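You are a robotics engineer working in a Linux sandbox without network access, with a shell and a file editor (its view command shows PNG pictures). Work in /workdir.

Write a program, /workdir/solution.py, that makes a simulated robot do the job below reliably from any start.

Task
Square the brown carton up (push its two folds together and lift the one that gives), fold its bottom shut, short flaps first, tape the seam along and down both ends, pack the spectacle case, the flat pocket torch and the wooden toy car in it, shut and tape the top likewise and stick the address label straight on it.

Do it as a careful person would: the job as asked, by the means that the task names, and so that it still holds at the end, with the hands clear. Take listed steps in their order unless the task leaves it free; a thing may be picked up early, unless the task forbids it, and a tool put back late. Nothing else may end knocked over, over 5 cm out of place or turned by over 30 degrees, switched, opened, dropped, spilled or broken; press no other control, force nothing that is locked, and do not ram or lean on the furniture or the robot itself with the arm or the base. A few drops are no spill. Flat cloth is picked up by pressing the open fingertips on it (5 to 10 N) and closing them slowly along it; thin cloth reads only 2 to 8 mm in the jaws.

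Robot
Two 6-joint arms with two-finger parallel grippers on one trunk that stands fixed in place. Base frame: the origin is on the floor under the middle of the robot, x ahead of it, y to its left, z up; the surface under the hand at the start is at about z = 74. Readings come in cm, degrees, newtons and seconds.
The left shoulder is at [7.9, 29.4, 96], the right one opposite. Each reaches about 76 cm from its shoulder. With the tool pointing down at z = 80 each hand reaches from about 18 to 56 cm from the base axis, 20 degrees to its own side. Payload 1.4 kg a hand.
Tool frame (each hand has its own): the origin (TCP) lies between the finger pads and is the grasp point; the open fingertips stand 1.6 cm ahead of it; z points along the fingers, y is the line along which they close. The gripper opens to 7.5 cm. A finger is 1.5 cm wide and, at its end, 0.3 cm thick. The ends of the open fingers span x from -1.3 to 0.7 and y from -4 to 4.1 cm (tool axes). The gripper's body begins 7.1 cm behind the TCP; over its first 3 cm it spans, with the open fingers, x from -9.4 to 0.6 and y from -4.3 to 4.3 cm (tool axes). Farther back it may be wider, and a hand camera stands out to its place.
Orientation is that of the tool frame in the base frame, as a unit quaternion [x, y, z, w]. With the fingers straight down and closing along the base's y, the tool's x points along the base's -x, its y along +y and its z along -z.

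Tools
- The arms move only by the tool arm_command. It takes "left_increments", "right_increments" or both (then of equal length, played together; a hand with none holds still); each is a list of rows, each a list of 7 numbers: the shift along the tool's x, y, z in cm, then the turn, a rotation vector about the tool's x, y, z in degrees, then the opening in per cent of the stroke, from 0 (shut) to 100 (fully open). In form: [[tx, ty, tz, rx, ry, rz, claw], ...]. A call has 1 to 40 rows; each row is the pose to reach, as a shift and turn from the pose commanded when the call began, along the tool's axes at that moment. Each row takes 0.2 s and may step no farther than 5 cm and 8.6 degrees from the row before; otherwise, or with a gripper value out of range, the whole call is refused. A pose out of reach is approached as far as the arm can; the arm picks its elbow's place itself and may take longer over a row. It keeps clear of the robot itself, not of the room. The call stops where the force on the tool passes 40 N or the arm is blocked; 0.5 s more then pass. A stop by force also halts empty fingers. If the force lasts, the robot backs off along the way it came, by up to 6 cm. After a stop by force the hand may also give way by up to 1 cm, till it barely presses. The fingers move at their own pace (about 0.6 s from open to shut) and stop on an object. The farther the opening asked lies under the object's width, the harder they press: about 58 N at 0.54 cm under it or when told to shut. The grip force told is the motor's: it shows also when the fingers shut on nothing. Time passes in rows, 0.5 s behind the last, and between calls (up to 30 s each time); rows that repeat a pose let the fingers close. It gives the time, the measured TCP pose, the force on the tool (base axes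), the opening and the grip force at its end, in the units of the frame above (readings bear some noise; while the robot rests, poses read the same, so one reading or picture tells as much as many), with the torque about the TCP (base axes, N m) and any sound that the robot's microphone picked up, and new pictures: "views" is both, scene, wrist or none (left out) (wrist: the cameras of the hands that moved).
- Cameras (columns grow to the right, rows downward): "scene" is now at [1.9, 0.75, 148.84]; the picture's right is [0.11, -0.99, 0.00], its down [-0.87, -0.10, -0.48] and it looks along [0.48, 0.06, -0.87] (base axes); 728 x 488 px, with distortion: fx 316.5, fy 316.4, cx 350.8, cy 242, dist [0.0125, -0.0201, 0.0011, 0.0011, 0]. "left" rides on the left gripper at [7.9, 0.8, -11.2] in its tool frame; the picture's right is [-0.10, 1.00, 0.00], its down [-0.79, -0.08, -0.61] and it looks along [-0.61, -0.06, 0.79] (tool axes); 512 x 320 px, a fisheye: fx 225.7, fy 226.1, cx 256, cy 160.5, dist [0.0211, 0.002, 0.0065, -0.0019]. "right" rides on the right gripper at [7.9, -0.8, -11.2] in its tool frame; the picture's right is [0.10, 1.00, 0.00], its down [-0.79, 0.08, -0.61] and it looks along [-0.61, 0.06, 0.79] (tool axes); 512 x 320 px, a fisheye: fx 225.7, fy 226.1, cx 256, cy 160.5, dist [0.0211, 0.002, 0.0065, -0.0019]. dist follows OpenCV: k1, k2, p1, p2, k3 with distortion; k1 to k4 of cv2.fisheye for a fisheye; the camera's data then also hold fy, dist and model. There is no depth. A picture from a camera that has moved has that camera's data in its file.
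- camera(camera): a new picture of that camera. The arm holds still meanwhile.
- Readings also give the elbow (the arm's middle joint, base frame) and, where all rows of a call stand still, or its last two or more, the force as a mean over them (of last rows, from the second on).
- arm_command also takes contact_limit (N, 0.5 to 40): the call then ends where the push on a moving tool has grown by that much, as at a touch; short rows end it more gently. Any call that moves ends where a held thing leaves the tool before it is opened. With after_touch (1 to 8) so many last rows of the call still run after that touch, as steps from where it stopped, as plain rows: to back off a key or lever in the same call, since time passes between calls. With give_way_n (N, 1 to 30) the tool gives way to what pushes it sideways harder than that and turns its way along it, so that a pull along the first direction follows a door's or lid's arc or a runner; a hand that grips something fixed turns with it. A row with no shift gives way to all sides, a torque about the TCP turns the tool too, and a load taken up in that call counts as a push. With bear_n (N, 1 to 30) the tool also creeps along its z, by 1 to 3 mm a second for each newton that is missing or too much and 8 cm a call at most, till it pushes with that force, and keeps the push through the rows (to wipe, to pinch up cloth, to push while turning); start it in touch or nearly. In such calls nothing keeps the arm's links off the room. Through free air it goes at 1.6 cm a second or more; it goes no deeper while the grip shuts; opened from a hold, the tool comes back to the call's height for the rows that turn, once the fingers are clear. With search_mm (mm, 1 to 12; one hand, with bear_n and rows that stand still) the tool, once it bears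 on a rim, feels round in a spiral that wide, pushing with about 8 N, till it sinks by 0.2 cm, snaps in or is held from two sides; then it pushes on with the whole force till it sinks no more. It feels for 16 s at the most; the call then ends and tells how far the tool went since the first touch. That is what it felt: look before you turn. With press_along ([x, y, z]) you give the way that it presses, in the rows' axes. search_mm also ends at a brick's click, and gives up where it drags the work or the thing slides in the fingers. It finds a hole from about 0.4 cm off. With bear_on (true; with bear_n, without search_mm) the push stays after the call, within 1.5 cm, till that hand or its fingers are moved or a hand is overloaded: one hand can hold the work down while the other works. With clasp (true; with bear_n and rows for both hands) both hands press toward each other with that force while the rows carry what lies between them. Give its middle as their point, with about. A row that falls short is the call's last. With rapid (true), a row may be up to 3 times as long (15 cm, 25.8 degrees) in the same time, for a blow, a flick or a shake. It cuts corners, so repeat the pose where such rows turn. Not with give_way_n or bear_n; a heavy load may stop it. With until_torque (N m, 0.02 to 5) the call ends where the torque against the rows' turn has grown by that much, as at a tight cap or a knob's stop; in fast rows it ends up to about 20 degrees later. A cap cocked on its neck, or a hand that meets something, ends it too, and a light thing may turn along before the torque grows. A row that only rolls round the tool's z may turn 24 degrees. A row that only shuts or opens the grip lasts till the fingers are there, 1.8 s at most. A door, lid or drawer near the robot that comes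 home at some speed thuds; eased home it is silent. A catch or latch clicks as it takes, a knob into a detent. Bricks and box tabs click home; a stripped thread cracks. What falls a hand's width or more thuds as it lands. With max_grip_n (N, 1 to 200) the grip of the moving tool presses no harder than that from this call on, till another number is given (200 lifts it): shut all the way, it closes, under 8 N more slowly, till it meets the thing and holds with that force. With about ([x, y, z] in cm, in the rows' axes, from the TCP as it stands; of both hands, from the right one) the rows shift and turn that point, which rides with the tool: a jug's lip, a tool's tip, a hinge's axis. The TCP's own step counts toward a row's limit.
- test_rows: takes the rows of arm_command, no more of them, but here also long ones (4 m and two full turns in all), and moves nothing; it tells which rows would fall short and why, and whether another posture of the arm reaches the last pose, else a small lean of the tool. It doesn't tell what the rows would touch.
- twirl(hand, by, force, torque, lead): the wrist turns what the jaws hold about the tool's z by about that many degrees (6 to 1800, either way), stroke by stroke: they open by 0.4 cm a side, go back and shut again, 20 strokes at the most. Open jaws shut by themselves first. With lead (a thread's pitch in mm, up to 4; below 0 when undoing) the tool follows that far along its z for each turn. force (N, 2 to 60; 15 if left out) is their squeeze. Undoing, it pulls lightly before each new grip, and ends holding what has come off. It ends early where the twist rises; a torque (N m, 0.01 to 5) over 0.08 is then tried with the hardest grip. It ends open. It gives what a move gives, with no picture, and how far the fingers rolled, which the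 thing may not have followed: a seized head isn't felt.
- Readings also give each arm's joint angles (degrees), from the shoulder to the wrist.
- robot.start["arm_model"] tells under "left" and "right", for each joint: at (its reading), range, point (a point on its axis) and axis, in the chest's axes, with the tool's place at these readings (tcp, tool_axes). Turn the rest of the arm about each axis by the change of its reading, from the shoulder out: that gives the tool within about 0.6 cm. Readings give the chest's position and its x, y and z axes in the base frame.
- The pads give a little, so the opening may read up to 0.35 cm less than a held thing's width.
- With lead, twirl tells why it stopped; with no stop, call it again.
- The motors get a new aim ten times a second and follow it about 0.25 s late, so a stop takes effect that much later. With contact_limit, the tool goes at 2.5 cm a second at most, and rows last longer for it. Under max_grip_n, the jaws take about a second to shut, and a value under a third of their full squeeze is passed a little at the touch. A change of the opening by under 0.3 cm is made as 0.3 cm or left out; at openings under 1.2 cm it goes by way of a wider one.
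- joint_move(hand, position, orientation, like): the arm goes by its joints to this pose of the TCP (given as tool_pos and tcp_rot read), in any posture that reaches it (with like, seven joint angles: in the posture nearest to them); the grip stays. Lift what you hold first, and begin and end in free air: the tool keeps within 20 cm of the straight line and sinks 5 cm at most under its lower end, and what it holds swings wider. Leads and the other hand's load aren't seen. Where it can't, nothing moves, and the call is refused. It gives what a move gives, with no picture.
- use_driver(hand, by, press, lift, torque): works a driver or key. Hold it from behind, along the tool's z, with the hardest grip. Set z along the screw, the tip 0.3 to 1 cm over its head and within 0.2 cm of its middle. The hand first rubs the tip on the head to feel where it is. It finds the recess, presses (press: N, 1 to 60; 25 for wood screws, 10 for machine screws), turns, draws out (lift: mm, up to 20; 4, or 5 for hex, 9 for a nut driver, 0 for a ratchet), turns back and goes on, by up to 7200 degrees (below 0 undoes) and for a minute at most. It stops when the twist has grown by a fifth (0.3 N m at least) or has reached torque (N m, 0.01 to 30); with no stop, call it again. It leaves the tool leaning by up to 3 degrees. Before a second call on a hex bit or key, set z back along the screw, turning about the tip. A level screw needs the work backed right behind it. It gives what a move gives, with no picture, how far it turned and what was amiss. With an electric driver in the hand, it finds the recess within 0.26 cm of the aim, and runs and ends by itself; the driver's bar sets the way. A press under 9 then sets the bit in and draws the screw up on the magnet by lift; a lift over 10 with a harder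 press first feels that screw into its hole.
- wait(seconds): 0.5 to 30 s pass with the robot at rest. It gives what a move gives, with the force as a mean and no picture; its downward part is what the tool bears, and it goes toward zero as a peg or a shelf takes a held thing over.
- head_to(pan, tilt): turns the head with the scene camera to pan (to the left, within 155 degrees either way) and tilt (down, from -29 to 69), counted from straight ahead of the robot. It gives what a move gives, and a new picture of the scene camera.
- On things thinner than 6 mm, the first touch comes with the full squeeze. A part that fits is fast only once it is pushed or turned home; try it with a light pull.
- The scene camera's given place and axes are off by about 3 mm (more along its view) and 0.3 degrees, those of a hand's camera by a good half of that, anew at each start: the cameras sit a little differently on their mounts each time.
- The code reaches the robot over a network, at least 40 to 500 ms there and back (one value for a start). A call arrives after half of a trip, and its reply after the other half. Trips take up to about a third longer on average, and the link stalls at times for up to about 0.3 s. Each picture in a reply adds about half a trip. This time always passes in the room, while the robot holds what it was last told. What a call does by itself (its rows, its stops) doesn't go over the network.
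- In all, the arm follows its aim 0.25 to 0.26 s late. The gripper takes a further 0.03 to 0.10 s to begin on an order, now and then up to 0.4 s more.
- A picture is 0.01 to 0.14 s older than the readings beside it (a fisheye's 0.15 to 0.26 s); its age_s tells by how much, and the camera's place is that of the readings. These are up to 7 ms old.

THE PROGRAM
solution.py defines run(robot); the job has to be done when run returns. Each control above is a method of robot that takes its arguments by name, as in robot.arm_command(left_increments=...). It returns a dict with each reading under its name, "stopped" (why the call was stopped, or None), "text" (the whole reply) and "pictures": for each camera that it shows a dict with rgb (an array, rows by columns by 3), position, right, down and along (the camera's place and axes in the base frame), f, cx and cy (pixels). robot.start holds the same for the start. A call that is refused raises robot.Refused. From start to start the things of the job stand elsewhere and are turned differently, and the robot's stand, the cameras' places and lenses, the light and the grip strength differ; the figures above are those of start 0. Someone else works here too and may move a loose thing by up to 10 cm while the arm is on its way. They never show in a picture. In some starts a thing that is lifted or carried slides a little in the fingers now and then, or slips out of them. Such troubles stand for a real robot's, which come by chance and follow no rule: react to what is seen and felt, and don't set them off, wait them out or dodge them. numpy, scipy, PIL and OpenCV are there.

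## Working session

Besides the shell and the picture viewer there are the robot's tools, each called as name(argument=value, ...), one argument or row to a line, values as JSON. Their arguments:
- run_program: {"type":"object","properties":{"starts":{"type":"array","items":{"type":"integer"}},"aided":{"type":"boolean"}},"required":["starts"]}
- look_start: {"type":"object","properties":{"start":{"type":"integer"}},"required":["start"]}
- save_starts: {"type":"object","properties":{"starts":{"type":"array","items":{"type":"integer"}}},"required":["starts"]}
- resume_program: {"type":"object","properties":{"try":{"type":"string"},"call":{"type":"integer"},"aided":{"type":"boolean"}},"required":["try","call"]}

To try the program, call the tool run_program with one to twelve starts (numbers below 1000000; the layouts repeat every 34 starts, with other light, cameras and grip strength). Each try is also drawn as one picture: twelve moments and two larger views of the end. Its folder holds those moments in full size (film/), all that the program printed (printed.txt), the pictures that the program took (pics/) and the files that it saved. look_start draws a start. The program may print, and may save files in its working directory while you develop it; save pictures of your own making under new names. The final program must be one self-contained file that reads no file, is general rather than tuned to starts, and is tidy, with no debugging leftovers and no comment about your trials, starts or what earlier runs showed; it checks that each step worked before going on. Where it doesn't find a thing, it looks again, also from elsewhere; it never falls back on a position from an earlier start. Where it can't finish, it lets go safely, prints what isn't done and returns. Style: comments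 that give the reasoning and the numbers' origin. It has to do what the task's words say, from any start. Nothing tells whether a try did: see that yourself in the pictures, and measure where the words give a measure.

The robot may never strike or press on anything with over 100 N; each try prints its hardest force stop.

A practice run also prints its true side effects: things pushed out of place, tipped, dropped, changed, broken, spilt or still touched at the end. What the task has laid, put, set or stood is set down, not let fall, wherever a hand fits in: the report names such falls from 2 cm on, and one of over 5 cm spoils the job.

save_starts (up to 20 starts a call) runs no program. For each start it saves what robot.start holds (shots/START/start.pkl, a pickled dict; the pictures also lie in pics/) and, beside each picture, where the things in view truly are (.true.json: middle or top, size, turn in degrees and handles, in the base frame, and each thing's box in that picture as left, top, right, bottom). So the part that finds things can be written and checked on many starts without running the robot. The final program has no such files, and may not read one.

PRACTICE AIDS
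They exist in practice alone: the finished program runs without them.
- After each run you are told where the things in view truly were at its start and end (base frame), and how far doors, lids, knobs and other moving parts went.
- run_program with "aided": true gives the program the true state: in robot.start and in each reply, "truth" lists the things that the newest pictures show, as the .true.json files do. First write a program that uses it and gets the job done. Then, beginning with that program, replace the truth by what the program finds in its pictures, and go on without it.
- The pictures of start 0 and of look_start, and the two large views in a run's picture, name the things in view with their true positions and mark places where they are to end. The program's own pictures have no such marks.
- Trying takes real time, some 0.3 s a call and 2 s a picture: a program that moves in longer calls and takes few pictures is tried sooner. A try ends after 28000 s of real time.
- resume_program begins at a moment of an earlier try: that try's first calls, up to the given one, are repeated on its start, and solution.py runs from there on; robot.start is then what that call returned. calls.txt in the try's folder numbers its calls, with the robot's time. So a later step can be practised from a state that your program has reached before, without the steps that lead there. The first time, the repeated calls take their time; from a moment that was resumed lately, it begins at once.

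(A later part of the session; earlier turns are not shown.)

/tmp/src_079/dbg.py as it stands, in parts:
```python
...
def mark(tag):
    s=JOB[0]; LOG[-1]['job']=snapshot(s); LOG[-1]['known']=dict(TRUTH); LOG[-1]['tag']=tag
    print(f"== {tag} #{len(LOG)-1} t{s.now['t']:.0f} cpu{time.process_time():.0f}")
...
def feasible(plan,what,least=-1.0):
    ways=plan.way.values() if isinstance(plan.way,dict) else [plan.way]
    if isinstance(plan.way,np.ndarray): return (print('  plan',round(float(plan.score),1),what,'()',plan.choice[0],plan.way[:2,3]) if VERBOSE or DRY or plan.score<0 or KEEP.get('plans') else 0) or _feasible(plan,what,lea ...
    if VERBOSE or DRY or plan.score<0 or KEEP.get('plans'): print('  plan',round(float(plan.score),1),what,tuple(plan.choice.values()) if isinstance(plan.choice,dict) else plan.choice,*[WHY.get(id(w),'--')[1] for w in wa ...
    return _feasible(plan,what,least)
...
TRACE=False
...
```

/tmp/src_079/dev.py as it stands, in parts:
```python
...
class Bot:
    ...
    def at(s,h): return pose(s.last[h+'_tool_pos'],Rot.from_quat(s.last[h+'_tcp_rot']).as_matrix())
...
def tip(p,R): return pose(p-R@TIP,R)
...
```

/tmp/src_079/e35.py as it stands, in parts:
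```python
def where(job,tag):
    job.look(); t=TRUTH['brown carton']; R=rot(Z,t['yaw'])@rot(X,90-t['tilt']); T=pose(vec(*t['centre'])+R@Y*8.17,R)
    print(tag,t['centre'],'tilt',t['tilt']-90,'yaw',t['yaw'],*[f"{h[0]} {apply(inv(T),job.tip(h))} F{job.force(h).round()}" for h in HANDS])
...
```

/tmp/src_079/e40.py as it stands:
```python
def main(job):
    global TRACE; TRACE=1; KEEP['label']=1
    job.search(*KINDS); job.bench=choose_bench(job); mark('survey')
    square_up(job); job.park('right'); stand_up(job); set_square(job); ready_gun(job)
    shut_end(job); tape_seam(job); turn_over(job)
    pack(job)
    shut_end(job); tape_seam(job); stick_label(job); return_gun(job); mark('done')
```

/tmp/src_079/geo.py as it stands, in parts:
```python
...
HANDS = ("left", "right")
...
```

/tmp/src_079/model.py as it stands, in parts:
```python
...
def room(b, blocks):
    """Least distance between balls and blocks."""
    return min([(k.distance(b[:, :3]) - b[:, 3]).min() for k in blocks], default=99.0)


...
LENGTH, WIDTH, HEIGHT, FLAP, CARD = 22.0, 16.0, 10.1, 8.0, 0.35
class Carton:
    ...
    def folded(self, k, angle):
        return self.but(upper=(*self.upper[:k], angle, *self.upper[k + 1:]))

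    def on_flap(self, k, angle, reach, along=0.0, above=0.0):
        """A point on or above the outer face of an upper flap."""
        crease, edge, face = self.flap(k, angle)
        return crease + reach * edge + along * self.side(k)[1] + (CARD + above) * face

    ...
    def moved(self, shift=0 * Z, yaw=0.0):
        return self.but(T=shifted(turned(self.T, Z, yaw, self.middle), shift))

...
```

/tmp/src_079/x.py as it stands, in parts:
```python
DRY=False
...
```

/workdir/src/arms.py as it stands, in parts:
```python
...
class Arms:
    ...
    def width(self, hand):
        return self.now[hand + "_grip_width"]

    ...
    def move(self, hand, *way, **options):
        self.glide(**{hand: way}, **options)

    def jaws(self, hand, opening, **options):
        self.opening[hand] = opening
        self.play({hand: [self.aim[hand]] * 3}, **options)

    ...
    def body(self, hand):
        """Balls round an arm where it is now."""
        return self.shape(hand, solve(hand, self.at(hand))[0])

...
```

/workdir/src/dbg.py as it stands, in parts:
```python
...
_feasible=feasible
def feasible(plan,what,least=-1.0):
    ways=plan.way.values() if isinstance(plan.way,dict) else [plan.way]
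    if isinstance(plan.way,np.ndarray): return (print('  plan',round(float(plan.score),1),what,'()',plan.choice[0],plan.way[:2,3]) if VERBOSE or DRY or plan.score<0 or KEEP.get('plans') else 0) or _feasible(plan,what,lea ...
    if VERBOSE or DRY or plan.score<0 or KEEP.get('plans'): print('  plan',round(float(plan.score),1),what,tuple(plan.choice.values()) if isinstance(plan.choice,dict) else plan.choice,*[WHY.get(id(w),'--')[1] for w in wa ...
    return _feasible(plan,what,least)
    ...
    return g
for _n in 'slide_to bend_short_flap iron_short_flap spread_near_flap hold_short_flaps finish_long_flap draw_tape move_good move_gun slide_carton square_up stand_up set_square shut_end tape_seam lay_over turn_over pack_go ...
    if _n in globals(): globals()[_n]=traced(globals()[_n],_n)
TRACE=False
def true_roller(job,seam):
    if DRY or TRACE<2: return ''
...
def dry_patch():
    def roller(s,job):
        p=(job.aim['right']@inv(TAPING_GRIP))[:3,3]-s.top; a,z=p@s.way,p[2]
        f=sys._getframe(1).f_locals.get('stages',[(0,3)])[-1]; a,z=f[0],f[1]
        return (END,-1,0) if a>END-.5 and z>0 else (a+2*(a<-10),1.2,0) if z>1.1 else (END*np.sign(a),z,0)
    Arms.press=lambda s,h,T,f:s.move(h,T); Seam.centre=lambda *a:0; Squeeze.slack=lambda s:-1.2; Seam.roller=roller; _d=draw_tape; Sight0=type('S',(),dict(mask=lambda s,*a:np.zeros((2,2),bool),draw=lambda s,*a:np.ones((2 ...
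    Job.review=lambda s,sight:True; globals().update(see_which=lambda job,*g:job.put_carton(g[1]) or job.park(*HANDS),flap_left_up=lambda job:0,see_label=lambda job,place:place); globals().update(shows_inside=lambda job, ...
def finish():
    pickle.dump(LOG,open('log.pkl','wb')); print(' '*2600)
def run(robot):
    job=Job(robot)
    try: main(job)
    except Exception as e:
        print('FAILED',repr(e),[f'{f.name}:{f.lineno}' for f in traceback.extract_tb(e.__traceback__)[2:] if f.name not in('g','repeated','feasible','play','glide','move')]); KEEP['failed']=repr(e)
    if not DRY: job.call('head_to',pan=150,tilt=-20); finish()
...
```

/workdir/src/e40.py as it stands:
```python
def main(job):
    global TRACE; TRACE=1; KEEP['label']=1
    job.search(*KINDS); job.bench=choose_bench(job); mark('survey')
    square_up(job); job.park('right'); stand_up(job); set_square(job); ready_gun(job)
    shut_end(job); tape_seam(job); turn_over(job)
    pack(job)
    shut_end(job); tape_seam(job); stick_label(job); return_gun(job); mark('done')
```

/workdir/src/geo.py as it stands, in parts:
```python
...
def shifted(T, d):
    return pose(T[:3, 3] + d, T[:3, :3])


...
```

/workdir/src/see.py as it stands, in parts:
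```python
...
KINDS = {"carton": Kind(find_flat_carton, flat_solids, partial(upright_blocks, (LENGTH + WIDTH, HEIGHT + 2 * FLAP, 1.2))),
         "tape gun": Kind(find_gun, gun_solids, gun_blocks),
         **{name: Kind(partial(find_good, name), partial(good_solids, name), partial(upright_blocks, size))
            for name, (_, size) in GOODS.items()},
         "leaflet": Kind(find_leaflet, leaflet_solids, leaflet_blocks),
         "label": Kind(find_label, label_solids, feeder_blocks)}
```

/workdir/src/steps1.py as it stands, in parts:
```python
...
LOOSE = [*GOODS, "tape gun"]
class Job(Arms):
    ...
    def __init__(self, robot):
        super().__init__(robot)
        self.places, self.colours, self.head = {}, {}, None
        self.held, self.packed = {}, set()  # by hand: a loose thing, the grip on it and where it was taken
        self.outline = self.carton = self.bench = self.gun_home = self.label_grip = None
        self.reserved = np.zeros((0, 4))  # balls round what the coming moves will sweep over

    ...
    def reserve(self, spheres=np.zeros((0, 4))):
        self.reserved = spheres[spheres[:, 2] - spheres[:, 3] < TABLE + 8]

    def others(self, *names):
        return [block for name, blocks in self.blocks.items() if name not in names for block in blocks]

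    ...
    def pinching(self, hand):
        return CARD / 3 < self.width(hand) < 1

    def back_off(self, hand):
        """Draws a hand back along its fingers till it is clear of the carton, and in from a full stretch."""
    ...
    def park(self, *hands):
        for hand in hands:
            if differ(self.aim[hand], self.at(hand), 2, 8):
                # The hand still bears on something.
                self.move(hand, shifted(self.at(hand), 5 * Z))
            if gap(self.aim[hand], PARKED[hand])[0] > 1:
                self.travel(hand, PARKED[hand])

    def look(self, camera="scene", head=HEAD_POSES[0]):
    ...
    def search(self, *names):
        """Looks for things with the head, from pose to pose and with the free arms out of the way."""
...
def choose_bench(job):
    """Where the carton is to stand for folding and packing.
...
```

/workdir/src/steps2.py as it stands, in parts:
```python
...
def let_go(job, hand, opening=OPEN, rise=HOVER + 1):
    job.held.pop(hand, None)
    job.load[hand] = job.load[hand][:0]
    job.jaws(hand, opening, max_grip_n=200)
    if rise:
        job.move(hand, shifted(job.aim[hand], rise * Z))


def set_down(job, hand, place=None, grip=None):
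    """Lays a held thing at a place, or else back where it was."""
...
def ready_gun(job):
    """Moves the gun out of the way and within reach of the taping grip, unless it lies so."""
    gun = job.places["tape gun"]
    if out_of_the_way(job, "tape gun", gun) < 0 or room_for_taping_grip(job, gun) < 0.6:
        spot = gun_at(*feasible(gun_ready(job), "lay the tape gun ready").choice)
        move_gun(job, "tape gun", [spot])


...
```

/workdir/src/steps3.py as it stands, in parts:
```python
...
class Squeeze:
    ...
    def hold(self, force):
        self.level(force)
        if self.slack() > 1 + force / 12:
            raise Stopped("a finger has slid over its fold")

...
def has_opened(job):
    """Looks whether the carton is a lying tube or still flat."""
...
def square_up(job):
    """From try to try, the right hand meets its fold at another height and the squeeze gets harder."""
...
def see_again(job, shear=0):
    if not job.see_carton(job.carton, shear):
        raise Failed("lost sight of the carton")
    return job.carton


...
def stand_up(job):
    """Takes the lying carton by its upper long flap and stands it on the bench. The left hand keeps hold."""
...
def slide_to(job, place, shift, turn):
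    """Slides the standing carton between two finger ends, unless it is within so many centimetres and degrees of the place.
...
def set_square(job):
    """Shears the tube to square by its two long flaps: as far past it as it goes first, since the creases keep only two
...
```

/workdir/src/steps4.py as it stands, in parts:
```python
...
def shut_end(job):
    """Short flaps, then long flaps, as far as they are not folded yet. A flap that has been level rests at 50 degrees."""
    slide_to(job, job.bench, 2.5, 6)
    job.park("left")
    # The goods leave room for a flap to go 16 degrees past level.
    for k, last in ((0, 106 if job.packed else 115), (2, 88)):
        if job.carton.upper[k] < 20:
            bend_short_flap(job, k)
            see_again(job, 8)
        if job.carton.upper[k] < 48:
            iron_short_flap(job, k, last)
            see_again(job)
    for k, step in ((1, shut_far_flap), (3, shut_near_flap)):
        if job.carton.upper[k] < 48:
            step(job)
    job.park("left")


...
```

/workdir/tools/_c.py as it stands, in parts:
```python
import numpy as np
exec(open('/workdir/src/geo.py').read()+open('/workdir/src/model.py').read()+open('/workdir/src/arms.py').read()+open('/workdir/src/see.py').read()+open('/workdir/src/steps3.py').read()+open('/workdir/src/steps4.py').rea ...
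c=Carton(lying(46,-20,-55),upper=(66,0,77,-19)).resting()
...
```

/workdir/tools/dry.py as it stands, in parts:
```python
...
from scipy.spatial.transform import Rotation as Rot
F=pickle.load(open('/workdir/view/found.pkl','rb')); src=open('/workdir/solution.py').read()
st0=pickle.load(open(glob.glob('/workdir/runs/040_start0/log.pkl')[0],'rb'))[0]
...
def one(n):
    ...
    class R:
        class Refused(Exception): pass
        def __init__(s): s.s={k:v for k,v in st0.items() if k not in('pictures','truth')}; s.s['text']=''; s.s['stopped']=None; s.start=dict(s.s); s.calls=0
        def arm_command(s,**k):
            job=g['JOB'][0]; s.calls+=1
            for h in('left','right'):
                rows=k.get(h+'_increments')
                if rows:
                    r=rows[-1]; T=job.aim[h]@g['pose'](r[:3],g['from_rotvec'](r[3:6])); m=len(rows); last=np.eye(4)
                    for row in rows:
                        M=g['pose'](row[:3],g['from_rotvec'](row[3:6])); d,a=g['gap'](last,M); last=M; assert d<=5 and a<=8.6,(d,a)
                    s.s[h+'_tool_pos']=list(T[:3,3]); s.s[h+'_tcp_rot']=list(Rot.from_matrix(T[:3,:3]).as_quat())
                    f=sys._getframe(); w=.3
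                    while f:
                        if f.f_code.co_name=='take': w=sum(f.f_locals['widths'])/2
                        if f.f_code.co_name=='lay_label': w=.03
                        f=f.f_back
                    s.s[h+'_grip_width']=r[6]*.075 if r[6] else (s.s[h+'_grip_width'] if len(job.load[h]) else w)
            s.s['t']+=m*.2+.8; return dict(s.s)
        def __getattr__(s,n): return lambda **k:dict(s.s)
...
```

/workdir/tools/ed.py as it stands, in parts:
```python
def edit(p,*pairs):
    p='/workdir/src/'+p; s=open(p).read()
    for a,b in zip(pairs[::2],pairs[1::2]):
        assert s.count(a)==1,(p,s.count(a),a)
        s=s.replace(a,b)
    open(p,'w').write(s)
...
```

```bash
cd /workdir && cat > src/steps7.py <<'EOF'


# ---------------------------------------------------------------- the job
def survey(job):
    job.search(*KINDS)
    job.bench = choose_bench(job)


def form_carton(job):
    if "carton" in job.places:
        square_up(job)
    job.park("right")
    stand_up(job)
    set_square(job)


def drop_flap(job, hand):
    """Opens a pinch on a flap, which springs back halfway. A finger may be under it, so the jaws open only a little."""
    carton = job.carton
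    if carton and carton.upper:
        k = min(range(4), key=lambda k: math.dist(job.tip(hand), carton.on_flap(k, carton.upper[k], FLAP / 2)))
        job.carton = carton.folded(k, carton.upper[k] / 2)
    job.jaws(hand, 2.0)


def free_hands(job):
    """Lets go of the carton, takes the hands away and lays down what they hold. A label stays in the fingers."""
    for hand in HANDS:
        with contextlib.suppress(Stopped):
            if hand in job.held:
                job.move(hand, shifted(job.at(hand), 3 * Z), step=1.2)
            elif job.pinching(hand):
                drop_flap(job, hand)
    for hand in sorted(HANDS, key=lambda h: h in job.held):
        if room(job.body(hand), job.others()) < 0:
            job.back_off(hand)
        if hand in job.held and job.width(hand) > 1.2:
            set_down(job, hand)
        elif hand in job.held:
            let_go(job, hand)
        job.park(hand)


def take_stock(job):
    """Looks again for all that can have moved."""
    job.reserve()
    if "carton" in job.places:
        has_opened(job)
    else:
        see_again(job, 0 if job.carton.shear == 90 else 20)
    job.search(*[name for name in LOOSE if name not in job.packed])


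STEPS = [("find the things", survey), ("square the carton up", form_carton),
         ("fold the bottom shut", shut_end), ("tape the bottom", tape_seam),
         ("turn the carton over", turn_over), ("pack the goods", pack),
         ("fold the top shut", shut_end), ("tape the top", tape_seam),
         ("stick the label on", stick_label)]


def attempt(job, step, tries=3):
    """A step goes on from the state that it finds. So after any trouble it is begun again, with free hands and a new look."""
    for again in range(tries):
        try:
            if again and job.bench is not None:
                free_hands(job)
                take_stock(job)
            step(job)
            return True
        except Exception as trouble:
            print("Trouble:", trouble)
            if TRACE: where(trouble)
    return False


def do_job(job):
    undone = [what for what, _ in itertools.dropwhile(lambda entry: attempt(job, entry[1]), STEPS)]
    attempt(job, free_hands)
    if job.gun_home is not None and not attempt(job, return_gun):
        undone.append("lay the tape gun back")
    attempt(job, free_hands)
    print("Not done: " + "; ".join(undone) if undone else "The carton is packed, taped and labelled.")
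EOF
python3 - <<'EOF'
exec(open('/workdir/tools/ed.py').read())
edit('steps1.py','''        self.outline = self.carton = self.bench = self.gun_home = self.label_grip = None
''','''        self.outline = self.carton = self.bench = self.gun_home = None
        self.label_grip, self.label_laid = None, False
''')
edit('steps4.py','''rests at 50 degrees."""
    slide_to(job, job.bench, 2.5, 6)''','''rests at 50 degrees."""
    ready_gun(job)
    slide_to(job, job.bench, 2.5, 6)''')
edit('dbg.py','def feasible(plan,what,least=-1.0):','def feasible(plan,what,least=-3.0):',
 "def finish():","""def where(e):
    print('FAILED' if DRY else '   at #%d'%(len(LOG)-1),repr(e)[:100 if DRY else 0],[f'{f.name}:{f.lineno}' for f in traceback.extract_tb(e.__traceback__)[1:] if f.name not in('g','repeated','feasible','play','glide','move')])
    if DRY: raise SystemExit
def finish():""",
 "    except Exception as e:\n","    except SystemExit: pass\n    except Exception as e:\n",
 "flap_left_up=lambda job:0,","flap_left_up=lambda job:0,seam_gapes=lambda job:False,",
 "lay_label stick_label press_long_flaps'","take_label lay_label stick_label press_long_flaps spread_long_flaps take_stock return_gun survey'",
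 "TRACE=False\n","STEPS=[(w,globals()[f.__name__]) for w,f in STEPS]\nTRACE=False\n")
open('/workdir/src/e40.py','w').write("""def main(job):
    global TRACE; TRACE=1; KEEP['label']=1
    do_job(job); mark('done')
""")
s=open('/workdir/tools/dry.py').read()
a=s.index("                    f=sys._getframe(); w=.3"); b=s.index("            s.s['t']+=m*.2")
s=s[:a]+"""                    f=sys._getframe(); w=0.0
                    while f:
                        if f.f_code.co_name=='take': w=sum(f.f_locals['widths'])/2
                        if f.f_code.co_name=='take_label': w=.03
                        if f.f_code.co_name=='grasp_flap': w=.3
                        f=f.f_back
                    s.s[h+'_grip_width']=r[6]*.075 if r[6] else (s.s[h+'_grip_width'] if s.shut.get(h) else w); s.shut[h]=not r[6]
"""+s[b:]
s=s.replace("s.start=dict(s.s); s.calls=0","s.start=dict(s.s); s.calls=0; s.shut={}")
open('/workdir/tools/dry.py','w').write(s)
EOF
grep -n "def again_if_missed" -A12 src/steps3.py | head -5; grep -n "^import\|^from" src/*.py | grep -v "src/e\|dev.py\|base0\|x.py"; ./build e40 && time LIM=0 ./py tools/dry.py -v 0 6 | cut -c1-170 | head -150
```

```text
269:def again_if_missed(step):
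270-    """Repeats a step if the carton turns out to be elsewhere before the hand has done anything to it."""
271-    def repeated(job, *args):
272-        for _ in range(4):
273-            try:
src/dbg.py:2:import pickle, json, time, os, sys, itertools, traceback
src/geo.py:1:import contextlib
src/geo.py:2:import itertools
src/geo.py:3:import math
src/geo.py:4:import re
src/geo.py:5:from collections import namedtuple
src/geo.py:6:from functools import lru_cache, partial
src/geo.py:8:import numpy as np
src/geo.py:9:import cv2
src/geo.py:10:from scipy.ndimage import binary_fill_holes
src/geo.py:11:from scipy.optimize import minimize
src/geo.py:12:from scipy.spatial.transform import Rotation as Rot
0: t1304 calls 611 cpu 19 bench 46 -23 -57 moves 6 open 37 -19 -89 -> 41 -30 -119
   == survey #2 t8 cpu0
   plan 0.9 move the wooden toy car () right [28. 18.]
   == moved wooden toy car #14 t40 cpu4
   plan 1.8 lay the tape gun ready (34, -66, 10) r q5=106@0=2.2
   plan 1.5 move the tape gun (0, 20, -21, 1, 0, 0) r q3=44@2=8.6
   == moved tape gun #25 t60 cpu4
   plan 1.4 reach the carton's folds ((28, 40, 0, 0), (28, 0, 0, 0)) l reach@7=3.4 r own@5=4.1
   == square_up #60 t116 cpu4
   plan 0.5 stand the carton up (25, 6, -65, 7) l work11/ball23@2=2.1
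   == stand_up #66 t136 cpu4
   plan 0.8 take a long flap (6, 30, 1) r q3=80@0=1.4
   == set_square #77 t164 cpu5
   == slide_to #77 t164 cpu5
   plan 1.9 bend a short flap (55, -1.5, 30, 1) r work9/ball39@5=2.2
   == bend_short_flap #85 t179 cpu5
   plan 2.5 press a short flap (-8, 12) r q3=73@0=2.9
   == iron_short_flap #89 t189 cpu5
   plan 1.9 bend a short flap (55, 1.5, -30, -1) r work9/ball39@5=2.2
   == bend_short_flap #97 t204 cpu5
   plan 1.7 press a short flap (0, 5) r q3=79@0=1.7
   == iron_short_flap #101 t215 cpu5
   plan 1.6 take a long flap (8, 30, 1) r work10/ball4@2=2.1
   plan 2.0 take a long flap by its end (9.0, 90) l q3=-70@4=3.4
   == spread_near_flap #112 t243 cpu6
   plan 0.3 hold the short flaps (8, 0, 3) r mate@3=0.4
   == hold_short_flaps #115 t254 cpu6
   plan 1.4 press a long flap (4, 65, -30, 0) r mate@2=2.7
   == finish_long_flap #140 t293 cpu7
   == slide_to #140 t293 cpu7
   plan 1.6 take a long flap by its end (9.4, 90) l work4/ball8@3=2.0
   plan 1.4 press a long flap (4, 65, -60, 0) r q3=76@0=2.3
   == finish_long_flap #167 t334 cpu8
   == shut_end #168 t340 cpu8
   clasp -0.4 lacking 9.0 nearer 0.0 give 0.13
   clasp -0.4 lacking 9.0 nearer 0.7 give 0.13
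   clasp -0.4 lacking 9.0 nearer 1.4 give 0.13
   clasp -0.4 lacking 9.0 nearer 2.1 give 0.13
   clasp -0.4 lacking 9.0 nearer 2.8 give 0.13
   == slide_to #178 t366 cpu8
   plan 2.9 press the long flaps (35,) l work4/ball5@1=5.5
   == press_long_flaps #187 t384 cpu8
   plan 1.1 hold the carton for the tape (7, 42, -90, -45) l mate@1=1.4
   wall 193 4.5 0 False
   wall 196 6 0 False
   wall 199 6 -0.8 False
   wall 202 6 0.8 False
   wall 205 7 0 False
   end 234 4 0 []
   end 237 6 0 []
   end 240 6 -0.9 []
   end 243 6 0.9 []
   == draw_tape #248 t516 cpu9
   == tape_seam #257 t543 cpu9
   plan 1.4 clasp the carton ((90, 55, -150), (30, 30, 60)) l work0/ball13@1=2.0 r q3=79@2=1.7
   clasp -0.3 lacking 14.0 nearer 0.0 give 0.19
   clasp -0.3 lacking 14.0 nearer 0.7 give 0.19
   clasp -0.3 lacking 14.0 nearer 1.4 give 0.19
   clasp -0.3 lacking 14.0 nearer 2.1 give 0.19
   clasp -0.3 lacking 14.0 nearer 2.8 give 0.19
   == lay_over #269 t583 cpu11
   plan 1.0 stand the carton up (35, 2, -60, 6.2) l own@0=1.9
   == stand_up #274 t602 cpu12
   plan 1.6 take a long flap (8, 30, 1) r work7/ball4@3=2.1
   == spread_long_flaps #285 t628 cpu12
   == turn_over #285 t628 cpu12
   plan 1.0 move the spectacle case () left [28.  6.]
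   == moved spectacle case #298 t657 cpu12
   plan 1.8 reach into the carton (6,) r q3=76@0=2.4
   == pack_good spectacle case #316 t694 cpu13
   plan 1.4 move the flat pocket torch () left [31.  3.]
   == moved flat pocket torch #329 t726 cpu13
   plan 1.8 reach into the carton (6,) r q3=76@0=2.4
   == pack_good flat pocket torch #347 t761 cpu14
   plan 1.3 move the wooden toy car () right [28.  6.]
   == moved wooden toy car #359 t792 cpu14
   plan 1.8 reach into the carton (6,) r q3=76@0=2.4
   == pack_good wooden toy car #377 t828 cpu15
   == slide_to #377 t828 cpu15
   plan 2.0 bend a short flap (55, -3, 10, 1) r q3=77@0=2.1
   == bend_short_flap #385 t843 cpu15
   plan 2.6 press a short flap (-8, 12) r q5=-102@0=3.1
   == iron_short_flap #389 t853 cpu15
   plan 1.9 bend a short flap (55, 3, -20, -1) r work1/ball28@5=2.3
   == bend_short_flap #397 t868 cpu15
   plan 2.6 press a short flap (0, 10) r work4/ball13@4=2.6
   == iron_short_flap #401 t879 cpu15
   plan 2.0 take a long flap (8, -15, 1) r work7/ball18@3=2.1
   plan 1.1 take a long flap by its end (9.0, 90) l q3=-82@4=1.1
   == spread_near_flap #412 t906 cpu16
   plan 0.3 hold the short flaps (8, 0, 3) r mate@3=0.4
   == hold_short_flaps #415 t917 cpu16
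   plan 1.4 press a long flap (4, 65, -60, 0) r mate@2=3.0
   == finish_long_flap #440 t958 cpu16
   == slide_to #440 t958 cpu16
   plan 0.5 take a long flap by its end (9.4, 86) l work3/ball8@3=1.1
   plan 1.4 press a long flap (4, 65, -60, 0) r mate@2=2.8
   == finish_long_flap #467 t998 cpu16
   == shut_end #468 t1005 cpu16
   clasp -0.4 lacking 9.0 nearer 0.0 give 0.26
   clasp -0.4 lacking 9.0 nearer 0.7 give 0.26
   clasp -0.4 lacking 9.0 nearer 1.4 give 0.26
   clasp -0.4 lacking 9.0 nearer 2.1 give 0.26
   clasp -0.4 lacking 9.0 nearer 2.8 give 0.26
   == slide_to #478 t1033 cpu17
   plan 2.9 press the long flaps (35,) l work2/ball5@1=5.5
   == press_long_flaps #487 t1054 cpu17
   plan 1.0 hold the carton for the tape (7, 42, -90, -45) l mate@1=1.3
   wall 493 4.5 0 False
   wall 496 6 0 False
   wall 499 6 -0.8 False
   wall 502 6 0.8 False
   wall 505 7 0 False
   end 534 4 0 []
   end 537 6 0 []
   end 540 6 -0.9 []
   end 543 6 0.9 []
   == draw_tape #548 t1187 cpu18
   == tape_seam #557 t1214 cpu18
   == slide_to #557 t1214 cpu18
   plan 1.4 reach the label (1, 0, 20, 20) l own@5=3.9
   == take_label #562 t1226 cpu18
   == lay_label #565 t1233 cpu18
   plan 2.0 hold the carton (35, 0) l own@0=4.8
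   plan 1.7 press the label on (60, 100, 180) r mate@6=2.1
   == stick_label #589 t1284 cpu19
   plan 1.5 move the tape gun (0, 20, -21, 1, 0, 0) r q3=44@0=8.6
   == moved tape gun #600 t1304 cpu19
   == return_gun #600 t1304 cpu19
   The carton is packed, taped and labelled.
   == done #600 t1304 cpu19
6: t1243 calls 580 cpu 36 bench 46 -23 -57 moves 4 open 36 -26 -94 -> 47 -34 -100
   == survey #2 t8 cpu0
   plan -0.9 reach the carton's folds ((20, 40, 0, 3), (28, 10, 0, 3)) l wooden toy car@1=0.3 r q3=68@6=4.0
   == square_up #36 t63 cpu20
   plan -0.3 stand the carton up (25, 6, -70, 7) l work11/ball23@2=1.1
   == stand_up #42 t83 cpu21
   plan 0.8 take a long flap (6, 30, 1) r q3=80@0=1.4
   == set_square #53 t111 cpu21
   plan 1.8 lay the tape gun ready (38, -72, 10) r q5=108@0=2.0
   plan 0.5 move the tape gun (0, 50, -21, 1, -9, 0) r reach@0=1.3
   == moved tape gun #64 t131 cpu22
   == slide_to #64 t131 cpu22
   plan 1.9 bend a short flap (55, -1.5, 30, 1) r work9/ball39@5=2.2
   == bend_short_flap #72 t147 cpu22
   plan 2.5 press a short flap (-8, 12) r q3=73@0=2.9
   == iron_short_flap #76 t157 cpu22
   plan 1.9 bend a short flap (55, 1.5, -30, -1) r work9/ball39@5=2.2
   == bend_short_flap #84 t172 cpu22
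   plan 1.7 press a short flap (0, 5) r q3=79@0=1.7
real	0m36.229s
user	0m54.733s
sys	0m0.104s
```

```bash
cd /workdir && sed 's#/workdir/solution.py#/tmp/sol_bg.py#' tools/dry.py > tools/dry_bg.py && cp solution.py /tmp/sol_bg.py && (LIM=0 nohup ./py tools/dry_bg.py -h > /tmp/dry_all.txt 2>&1 &) ; cp -r src /tmp/src_080
```

```text
(no output)
```

run_program(
  starts=[1,4,10,15,16,17,18,19],
  aided=true,
)

```text
start 1: the program ran to its end; ended at 1417 s after 686 calls; force stops 0; side effects: none; picture: runs/080_start1/film.png
truly, at the start (base frame, cm): brown carton middle [49.8, -10.0, 74.2], turned -83.0 degrees; spectacle case middle [57.0, 23.7, 75.7], turned -165.0 degrees; brown carton inside top [45.4, -10.5, 82.3], turned -83.0 degrees; flat pocket torch middle [46.6, 11.4, 75.5], turned -27.0 degrees; wooden toy car middle [31.8, 3.1, 75.9], turned -92.0 degrees; address label middle [66.5, 7.7, 81.5], turned -64.0 degrees; brown carton front bottom flap middle [40.7, -11.1, 74.2], turned to 0.0 degrees (shut 90.0, open 0.0); brown carton back bottom flap middle [42.6, -26.9, 75.1], turned to 0.0 degrees (shut 90.0, open 0.0); brown carton left bottom flap middle [40.8, -8.0, 74.8], turned to 0.0 degrees (shut 90.0, open 0.0); brown carton back wall middle [51.7, -25.9, 75.1], turned to 178.0 degrees (shut 90.0, open 0.0); brown carton left wall middle [49.4, -7.0, 74.8], turned to 2.0 degrees (shut 90.0, open 0.0); brown carton front top flap middle [58.9, -8.9, 74.2], turned to 0.0 degrees (shut 90.0, open 0.0); brown carton left top flap middle [58.1, -6.0, 74.8], turned to 0.0 degrees (shut 90.0, open 0.0); brown carton back top flap middle [60.7, -24.8, 75.1], turned to 0.0 degrees (shut 90.0, open 0.0); label feeder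 middle [68.9, 8.9, 77.7], turned -64.0 degrees; blue tape gun middle [45.8, -54.8, 76.9], turned 24.0 degrees
truly, at the end (base frame, cm): flat pocket torch middle [36.7, -14.9, 79.6], turned -31.0 degrees; address label middle [40.5, -9.5, 84.5], turned -118.0 degrees
truly, parts that move: brown carton front bottom flap turns from 90 (shut) to 0 (open) degrees: 0 at the start, -36.7 to 90.3 on the way, 90 at the end; brown carton back bottom flap turns from 90 (shut) to 0 (open) degrees: 0 at the start, -13.2 to 90.3 on the way, 90 at the end; brown carton left bottom flap turns from 90 (shut) to 0 (open) degrees: 0 at the start, -1.8 to 94.1 on the way, 89.7 at the end; brown carton back wall turns from 90 (shut) to 0 (open) degrees: 178 at the start, 50.6 to 178 on the way, 89.9 at the end; brown carton left wall turns from 90 (shut) to 0 (open) degrees: 2 at the start, 2 to 129.4 on the way, 90.1 at the end; brown carton front top flap turns from 90 (shut) to 0 (open) degrees: 0 at the start, -33.6 to 90.3 on the way, 90.1 at the end; brown carton left top flap turns from 90 (shut) to 0 (open) degrees: 0 at the start, -1.3 to 91.3 on the way, 89.9 at the end; brown carton back top flap turns from 90 (shut) to 0 (open) degrees: 0 at the start, -37.8 to 90.3 on the way, 90.2 at the end

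start 4: the program ran to its end; ended at 1499 s after 640 calls; force stops 0; side effects: none; picture: runs/080_start4/film.png
truly, at the start (base frame, cm): brown carton middle [37.9, -21.1, 74.2], turned -88.0 degrees; spectacle case middle [51.0, 26.0, 75.7], turned 169.0 degrees; brown carton inside top [33.4, -21.2, 82.3], turned -88.0 degrees; flat pocket torch middle [44.8, 5.6, 75.5], turned 157.0 degrees; wooden toy car middle [27.9, 3.4, 75.9], turned 78.0 degrees; address label middle [58.3, 6.6, 81.5], turned -118.0 degrees; brown carton left bottom flap middle [29.0, -18.4, 74.8], turned to 0.0 degrees (shut 90.0, open 0.0); brown carton front bottom flap middle [28.7, -21.4, 74.2], turned to 0.0 degrees (shut 90.0, open 0.0); brown carton left wall middle [37.8, -18.1, 74.8], turned to 2.0 degrees (shut 90.0, open 0.0); brown carton back bottom flap middle [29.3, -37.4, 75.1], turned to 0.0 degrees (shut 90.0, open 0.0); brown carton back wall middle [38.4, -37.1, 75.1], turned to 178.0 degrees (shut 90.0, open 0.0); brown carton left top flap middle [46.5, -17.8, 74.8], turned to 0.0 degrees (shut 90.0, open 0.0); brown carton front top flap middle [47.0, -20.8, 74.2], turned to 0.0 degrees (shut 90.0, open 0.0); brown carton back top flap middle [47.6, -36.7, 75.1], turned to 0.0 degrees (shut 90.0, open 0.0); blue tape gun middle [43.8, -55.4, 76.9], turned 24.0 degrees
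truly, at the end (base frame, cm): brown carton middle [45.4, -7.9, 79.2], turned -31.0 degrees; spectacle case middle [40.3, -18.1, 76.4], turned -31.0 degrees; brown carton inside top [41.2, -15.0, 74.8], turned -31.0 degrees; flat pocket torch middle [39.3, -19.3, 79.6], turned -33.0 degrees; wooden toy car middle [44.5, -12.9, 76.4], turned -33.0 degrees; address label middle [42.8, -11.7, 84.5], turned -122.0 degrees
truly, parts that move: brown carton left bottom flap turns from 90 (shut) to 0 (open) degrees: 0 at the start, -3.4 to 90 on the way, 89.7 at the end; brown carton front bottom flap turns from 90 (shut) to 0 (open) degrees: 0 at the start, -37.7 to 90.3 on the way, 90 at the end; brown carton left wall turns from 90 (shut) to 0 (open) degrees: 2 at the start, 2 to 135 on the way, 89.9 at the end; brown carton back bottom flap turns from 90 (shut) to 0 (open) degrees: 0 at the start, -13.9 to 90.3 on the way, 89.9 at the end; brown carton back wall turns from 90 (shut) to 0 (open) degrees: 178 at the start, 45 to 178 on the way, 90.1 at the end; brown carton left top flap turns from 90 (shut) to 0 (open) degrees: 0 at the start, -2.3 to 90 on the way, 89.9 at the end; brown carton front top flap turns from 90 (shut) to 0 (open) degrees: 0 at the start, -34.1 to 90.3 on the way, 90.2 at the end; brown carton back top flap turns from 90 (shut) to 0 (open) degrees: 0 at the start, -42.2 to 90.3 on the way, 90.2 at the end

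start 10: the program ran to its end; ended at 1356 s after 674 calls; force stops 0; side effects: none; picture: runs/080_start10/film.png
truly, at the start (base frame, cm): brown carton middle [53.4, -19.8, 74.2], turned -112.0 degrees; spectacle case middle [47.1, 32.6, 75.7], turned -164.0 degrees; brown carton inside top [49.3, -18.1, 82.3], turned -112.0 degrees; flat pocket torch middle [56.1, 17.9, 75.5], turned -25.0 degrees; wooden toy car middle [51.4, 0.7, 75.9], turned 16.0 degrees; address label middle [68.8, 14.8, 81.5], turned -84.0 degrees; brown carton front bottom flap middle [44.9, -16.4, 74.2], turned to 0.0 degrees (shut 90.0, open 0.0); brown carton left bottom flap middle [46.4, -13.7, 74.8], turned to 0.0 degrees (shut 90.0, open 0.0); brown carton back bottom flap middle [38.9, -31.2, 75.1], turned to 0.0 degrees (shut 90.0, open 0.0); brown carton right bottom flap middle [38.1, -34.1, 74.5], turned to -0.0 degrees (shut 90.0, open 0.0); brown carton left wall middle [54.5, -17.0, 74.8], turned to 2.0 degrees (shut 90.0, open 0.0); brown carton back wall middle [47.4, -34.6, 75.1], turned to 178.0 degrees (shut 90.0, open 0.0); brown carton left top flap middle [62.6, -20.3, 74.8], turned to 0.0 degrees (shut 90.0, open 0.0); brown carton back top flap middle [55.8, -38.1, 75.1], turned to 0.0 degrees (shut 90.0, open 0.0)
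truly, at the end (base frame, cm): brown carton middle [47.5, -6.2, 79.2], turned -33.0 degrees; brown carton inside top [43.0, -13.1, 74.8], turned -33.0 degrees; wooden toy car middle [46.5, -11.1, 76.4], turned 146.0 degrees; address label middle [44.8, -9.4, 84.5], turned -123.0 degrees
truly, parts that move: brown carton front bottom flap turns from 90 (shut) to 0 (open) degrees: 0 at the start, -37.4 to 90.3 on the way, 90 at the end; brown carton left bottom flap turns from 90 (shut) to 0 (open) degrees: 0 at the start, 0 to 93.5 on the way, 89.7 at the end; brown carton back bottom flap turns from 90 (shut) to 0 (open) degrees: 0 at the start, -6.2 to 90.3 on the way, 90 at the end; brown carton right bottom flap turns from 90 (shut) to 0 (open) degrees: -0 at the start, -1.3 to 128.5 on the way, 89.7 at the end; brown carton left wall turns from 90 (shut) to 0 (open) degrees: 2 at the start, 2 to 132.1 on the way, 88.7 at the end; brown carton back wall turns from 90 (shut) to 0 (open) degrees: 178 at the start, 47.8 to 178 on the way, 91.3 at the end; brown carton left top flap turns from 90 (shut) to 0 (open) degrees: 0 at the start, 0 to 90 on the way, 89.9 at the end; brown carton back top flap turns from 90 (shut) to 0 (open) degrees: 0 at the start, -38.2 to 90.3 on the way, 90.2 at the end

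start 15: the program ran to its end; ended at 619 s after 271 calls; force stops 0; side effects: none; picture: runs/080_start15/film.png
truly, at the start (base frame, cm): brown carton middle [40.9, -22.9, 74.2], turned -110.0 degrees; spectacle case middle [40.4, 19.1, 75.7], turned -177.0 degrees; brown carton inside top [36.7, -21.4, 82.3], turned -110.0 degrees; flat pocket torch middle [43.7, 1.4, 75.5], turned -75.0 degrees; wooden toy car middle [32.6, 1.7, 75.9], turned -12.0 degrees; address label middle [65.7, -5.1, 81.5], turned -72.0 degrees; brown carton left bottom flap middle [33.7, -17.1, 74.8], turned to 0.0 degrees (shut 90.0, open 0.0); brown carton front bottom flap middle [32.3, -19.8, 74.2], turned to 0.0 degrees (shut 90.0, open 0.0); brown carton left wall middle [41.9, -20.0, 74.8], turned to 2.0 degrees (shut 90.0, open 0.0); brown carton back bottom flap middle [26.9, -34.9, 75.1], turned to 0.0 degrees (shut 90.0, open 0.0); brown carton back wall middle [35.5, -37.9, 75.1], turned to 178.0 degrees (shut 90.0, open 0.0); brown carton left top flap middle [50.1, -23.0, 74.8], turned to 0.0 degrees (shut 90.0, open 0.0); brown carton front top flap middle [49.5, -25.9, 74.2], turned to 0.0 degrees (shut 90.0, open 0.0); brown carton back top flap middle [44.1, -41.0, 75.1], turned to 0.0 degrees (shut 90.0, open 0.0)
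truly, at the end (base frame, cm): brown carton middle [33.5, -25.6, 87.1], turned -58.0 degrees; flat pocket torch middle [49.0, 5.6, 75.5], turned -32.0 degrees; wooden toy car middle [31.3, 5.6, 75.9], turned -2.0 degrees; address label middle [65.9, -5.0, 81.5], turned -73.0 degrees; brown carton front bottom flap middle [36.2, -23.9, 94.7], turned to 51.7 degrees (shut 90.0, open 0.0)
truly, parts that move: brown carton left bottom flap turns from 90 (shut) to 0 (open) degrees: 0 at the start, 0 to 95.2 on the way, 87.3 at the end; brown carton front bottom flap turns from 90 (shut) to 0 (open) degrees: 0 at the start, -36.6 to 90.3 on the way, 51.7 at the end; brown carton left wall turns from 90 (shut) to 0 (open) degrees: 2 at the start, 2 to 131.7 on the way, 89.9 at the end; brown carton back bottom flap turns from 90 (shut) to 0 (open) degrees: 0 at the start, -12.2 to 90.3 on the way, 51.7 at the end; brown carton back wall turns from 90 (shut) to 0 (open) degrees: 178 at the start, 48.3 to 178 on the way, 90.1 at the end; brown carton left top flap turns from 90 (shut) to 0 (open) degrees: 0 at the start, -0.6 to 0 on the way, -0.5 at the end; brown carton front top flap turns from 90 (shut) to 0 (open) degrees: 0 at the start, -1.6 to 3.2 on the way, 0.5 at the end; brown carton back top flap turns from 90 (shut) to 0 (open) degrees: 0 at the start, -0.6 to 1 on the way, 0.3 at the end

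start 16: the program ran to its end; ended at 1494 s after 667 calls; force stops 0; side effects: none; picture: runs/080_start16/film.png
truly, at the start (base frame, cm): brown carton middle [55.1, -23.1, 74.2], turned -103.0 degrees; spectacle case middle [53.8, 17.9, 75.7], turned -160.0 degrees; brown carton inside top [50.8, -22.1, 82.3], turned -103.0 degrees; flat pocket torch middle [59.7, 0.1, 75.5], turned -79.0 degrees; wooden toy car middle [46.6, -2.5, 75.9], turned -172.0 degrees; address label middle [75.8, -6.2, 81.5], turned -89.0 degrees; brown carton front bottom flap middle [46.2, -21.1, 74.2], turned to 0.0 degrees (shut 90.0, open 0.0); brown carton left bottom flap middle [47.2, -18.2, 74.8], turned to 0.0 degrees (shut 90.0, open 0.0); brown carton back bottom flap middle [42.7, -36.7, 75.1], turned to 0.0 degrees (shut 90.0, open 0.0); brown carton left wall middle [55.8, -20.1, 74.8], turned to 2.0 degrees (shut 90.0, open 0.0); brown carton right bottom flap middle [42.5, -39.7, 74.5], turned to -0.0 degrees (shut 90.0, open 0.0); brown carton back wall middle [51.6, -38.7, 75.1], turned to 178.0 degrees (shut 90.0, open 0.0); brown carton left top flap middle [64.3, -22.0, 74.8], turned to 0.0 degrees (shut 90.0, open 0.0); brown carton front top flap middle [64.0, -25.1, 74.2], turned to 0.0 degrees (shut 90.0, open 0.0); brown carton back top flap middle [60.6, -40.7, 75.1], turned to 0.0 degrees (shut 90.0, open 0.0)
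truly, at the end (base frame, cm): brown carton middle [46.4, -5.0, 79.3], turned -32.0 degrees; brown carton inside top [42.1, -11.9, 74.8], turned -32.0 degrees; flat pocket torch middle [40.9, -15.4, 79.6], turned 148.0 degrees; address label middle [43.3, -8.8, 84.5], turned -120.0 degrees
truly, parts that move: brown carton front bottom flap turns from 90 (shut) to 0 (open) degrees: 0 at the start, -36.6 to 90 on the way, 89.9 at the end; brown carton left bottom flap turns from 90 (shut) to 0 (open) degrees: 0 at the start, -2.4 to 90 on the way, 89.7 at the end; brown carton back bottom flap turns from 90 (shut) to 0 (open) degrees: 0 at the start, -5.6 to 90.3 on the way, 89.5 at the end; brown carton left wall turns from 90 (shut) to 0 (open) degrees: 2 at the start, 2 to 132.5 on the way, 88.8 at the end; brown carton right bottom flap turns from 90 (shut) to 0 (open) degrees: -0 at the start, -0 to 109.9 on the way, 89.7 at the end; brown carton back wall turns from 90 (shut) to 0 (open) degrees: 178 at the start, 47.5 to 178 on the way, 91.2 at the end; brown carton left top flap turns from 90 (shut) to 0 (open) degrees: 0 at the start, -2.8 to 90.6 on the way, 89.8 at the end; brown carton front top flap turns from 90 (shut) to 0 (open) degrees: 0 at the start, -35.9 to 90.3 on the way, 90.1 at the end

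start 17: the program ran to its end; ended at 1575 s after 727 calls; force stops 0; side effects: none; picture: runs/080_start17/film.png
truly, at the start (base frame, cm): brown carton middle [38.9, -14.5, 74.2], turned -73.0 degrees; spectacle case middle [38.2, 25.8, 75.7], turned -132.0 degrees; brown carton inside top [34.6, -15.8, 82.3], turned -73.0 degrees; flat pocket torch middle [45.1, 8.0, 75.5], turned 57.0 degrees; wooden toy car middle [31.4, 5.1, 75.9], turned -76.0 degrees; address label middle [54.1, 25.2, 81.5], turned -127.0 degrees; brown carton left bottom flap middle [29.6, -14.2, 74.8], turned to 0.0 degrees (shut 90.0, open 0.0); brown carton front bottom flap middle [30.1, -17.2, 74.2], turned to 0.0 degrees (shut 90.0, open 0.0); brown carton left wall middle [38.0, -11.6, 74.8], turned to 2.0 degrees (shut 90.0, open 0.0); brown carton left top flap middle [46.4, -9.1, 74.8], turned to 0.0 degrees (shut 90.0, open 0.0); brown carton front top flap middle [47.6, -11.9, 74.2], turned to 0.0 degrees (shut 90.0, open 0.0); brown carton back bottom flap middle [34.7, -32.5, 75.1], turned to 0.0 degrees (shut 90.0, open 0.0); brown carton back wall middle [43.5, -29.8, 75.1], turned to 178.0 degrees (shut 90.0, open 0.0); brown carton back top flap middle [52.2, -27.2, 75.1], turned to 0.0 degrees (shut 90.0, open 0.0); label feeder middle [56.1, 23.6, 77.7], turned -127.0 degrees; blue tape gun middle [42.6, -52.7, 76.9], turned 10.0 degrees
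truly, at the end (base frame, cm): brown carton middle [43.8, -4.7, 79.2], turned -31.0 degrees; flat pocket torch middle [37.5, -14.8, 79.6], turned -36.0 degrees; wooden toy car middle [44.9, -10.1, 76.4], turned 131.0 degrees; blue tape gun middle [43.3, -52.6, 76.9], turned 6.0 degrees
truly, parts that move: brown carton left bottom flap turns from 90 (shut) to 0 (open) degrees: 0 at the start, 0 to 96.6 on the way, 89.7 at the end; brown carton front bottom flap turns from 90 (shut) to 0 (open) degrees: 0 at the start, -39.1 to 90.3 on the way, 90 at the end; brown carton left wall turns from 90 (shut) to 0 (open) degrees: 2 at the start, 2 to 132.9 on the way, 89.9 at the end; brown carton left top flap turns from 90 (shut) to 0 (open) degrees: 0 at the start, 0 to 95.2 on the way, 89.9 at the end; brown carton front top flap turns from 90 (shut) to 0 (open) degrees: 0 at the start, -33.3 to 90.3 on the way, 90.1 at the end; brown carton back bottom flap turns from 90 (shut) to 0 (open) degrees: 0 at the start, -8.3 to 90.3 on the way, 90 at the end; brown carton back wall turns from 90 (shut) to 0 (open) degrees: 178 at the start, 47.1 to 178 on the way, 90.1 at the end; brown carton back top flap turns from 90 (shut) to 0 (open) degrees: 0 at the start, -40.1 to 90.3 on the way, 90.2 at the end

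start 18: the program ran to its end; ended at 1453 s after 659 calls; force stops 0; side effects: none; picture: runs/080_start18/film.png
truly, at the start (base frame, cm): spectacle case middle [55.4, 18.2, 75.7], turned 170.0 degrees; brown carton inside top [47.5, -17.6, 82.3], turned -79.0 degrees; flat pocket torch middle [50.6, 5.7, 75.5], turned 97.0 degrees; wooden toy car middle [38.0, 15.9, 75.9], turned 63.0 degrees; address label middle [73.9, 8.9, 81.5], turned -121.0 degrees; brown carton left bottom flap middle [42.7, -15.5, 74.8], turned to 0.0 degrees (shut 90.0, open 0.0); brown carton front bottom flap middle [42.9, -18.5, 74.2], turned to 0.0 degrees (shut 90.0, open 0.0); brown carton left wall middle [51.3, -13.8, 74.8], turned to 2.0 degrees (shut 90.0, open 0.0); brown carton back bottom flap middle [45.8, -34.2, 75.1], turned to 0.0 degrees (shut 90.0, open 0.0); brown carton left top flap middle [59.9, -12.2, 74.8], turned to 0.0 degrees (shut 90.0, open 0.0); brown carton back wall middle [54.8, -32.5, 75.1], turned to 178.0 degrees (shut 90.0, open 0.0); brown carton back top flap middle [63.8, -30.8, 75.1], turned to 0.0 degrees (shut 90.0, open 0.0)
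truly, at the end (base frame, cm): wooden toy car middle [46.3, -10.2, 76.4], turned -30.0 degrees; address label middle [44.1, -10.2, 84.5], turned -122.0 degrees
truly, parts that move: brown carton left bottom flap turns from 90 (shut) to 0 (open) degrees: 0 at the start, -1.1 to 91.7 on the way, 89.7 at the end; brown carton front bottom flap turns from 90 (shut) to 0 (open) degrees: 0 at the start, -38.4 to 90.3 on the way, 90 at the end; brown carton left wall turns from 90 (shut) to 0 (open) degrees: 2 at the start, 2 to 131.4 on the way, 89.9 at the end; brown carton back bottom flap turns from 90 (shut) to 0 (open) degrees: 0 at the start, -14.7 to 90.3 on the way, 90 at the end; brown carton left top flap turns from 90 (shut) to 0 (open) degrees: 0 at the start, -2.4 to 90 on the way, 89.9 at the end; brown carton back wall turns from 90 (shut) to 0 (open) degrees: 178 at the start, 48.6 to 178 on the way, 90.1 at the end; brown carton back top flap turns from 90 (shut) to 0 (open) degrees: 0 at the start, -38.2 to 90.3 on the way, 90.2 at the end; brown carton right bottom flap turns from 90 (shut) to 0 (open) degrees: -0 at the start, -0 to 120.1 on the way, 89.7 at the end

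start 19: the program ran to its end; ended at 1825 s after 942 calls; force stops 0; side effects: none; picture: runs/080_start19/film.png
truly, at the start (base frame, cm): brown carton middle [41.9, -10.3, 74.2], turned -64.0 degrees; spectacle case middle [46.7, 39.5, 75.7], turned 26.0 degrees; brown carton inside top [37.9, -12.3, 82.3], turned -64.0 degrees; flat pocket torch middle [44.6, 9.3, 75.5], turned -173.0 degrees; wooden toy car middle [47.4, 21.2, 75.9], turned 9.0 degrees; address label middle [63.9, 18.1, 81.5], turned -112.0 degrees; brown carton left bottom flap middle [32.8, -11.5, 74.8], turned to 0.0 degrees (shut 90.0, open 0.0); brown carton front bottom flap middle [33.7, -14.3, 74.2], turned to 0.0 degrees (shut 90.0, open 0.0); brown carton left wall middle [40.6, -7.6, 74.8], turned to 2.0 degrees (shut 90.0, open 0.0); brown carton back bottom flap middle [40.8, -28.7, 75.1], turned to 0.0 degrees (shut 90.0, open 0.0); brown carton left top flap middle [48.4, -3.7, 74.8], turned to 0.0 degrees (shut 90.0, open 0.0); brown carton back wall middle [49.0, -24.6, 75.1], turned to 178.0 degrees (shut 90.0, open 0.0); brown carton front top flap middle [50.1, -6.2, 74.2], turned to 0.0 degrees (shut 90.0, open 0.0); brown carton back top flap middle [57.2, -20.6, 75.1], turned to 0.0 degrees (shut 90.0, open 0.0); label feeder middle [66.3, 17.2, 77.7], turned -112.0 degrees
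truly, at the end (base frame, cm): brown carton middle [42.1, -5.4, 79.2], turned -28.0 degrees; wooden toy car middle [40.8, -10.3, 76.4], turned 151.0 degrees; address label middle [39.3, -9.2, 84.5], turned -118.0 degrees
truly, parts that move: brown carton left bottom flap turns from 90 (shut) to 0 (open) degrees: 0 at the start, 0 to 98.2 on the way, 89.7 at the end; brown carton front bottom flap turns from 90 (shut) to 0 (open) degrees: 0 at the start, -36.1 to 90.3 on the way, 90 at the end; brown carton left wall turns from 90 (shut) to 0 (open) degrees: 2 at the start, 2 to 130.5 on the way, 89.7 at the end; brown carton back bottom flap turns from 90 (shut) to 0 (open) degrees: 0 at the start, -7.8 to 90.3 on the way, 90 at the end; brown carton left top flap turns from 90 (shut) to 0 (open) degrees: 0 at the start, -0.7 to 95.5 on the way, 89.9 at the end; brown carton back wall turns from 90 (shut) to 0 (open) degrees: 178 at the start, 49.5 to 178 on the way, 90.3 at the end; brown carton front top flap turns from 90 (shut) to 0 (open) degrees: 0 at the start, -30.4 to 90.3 on the way, 90.2 at the end; brown carton back top flap turns from 90 (shut) to 0 (open) degrees: 0 at the start, -44.8 to 90.3 on the way, 90.2 at the end
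```

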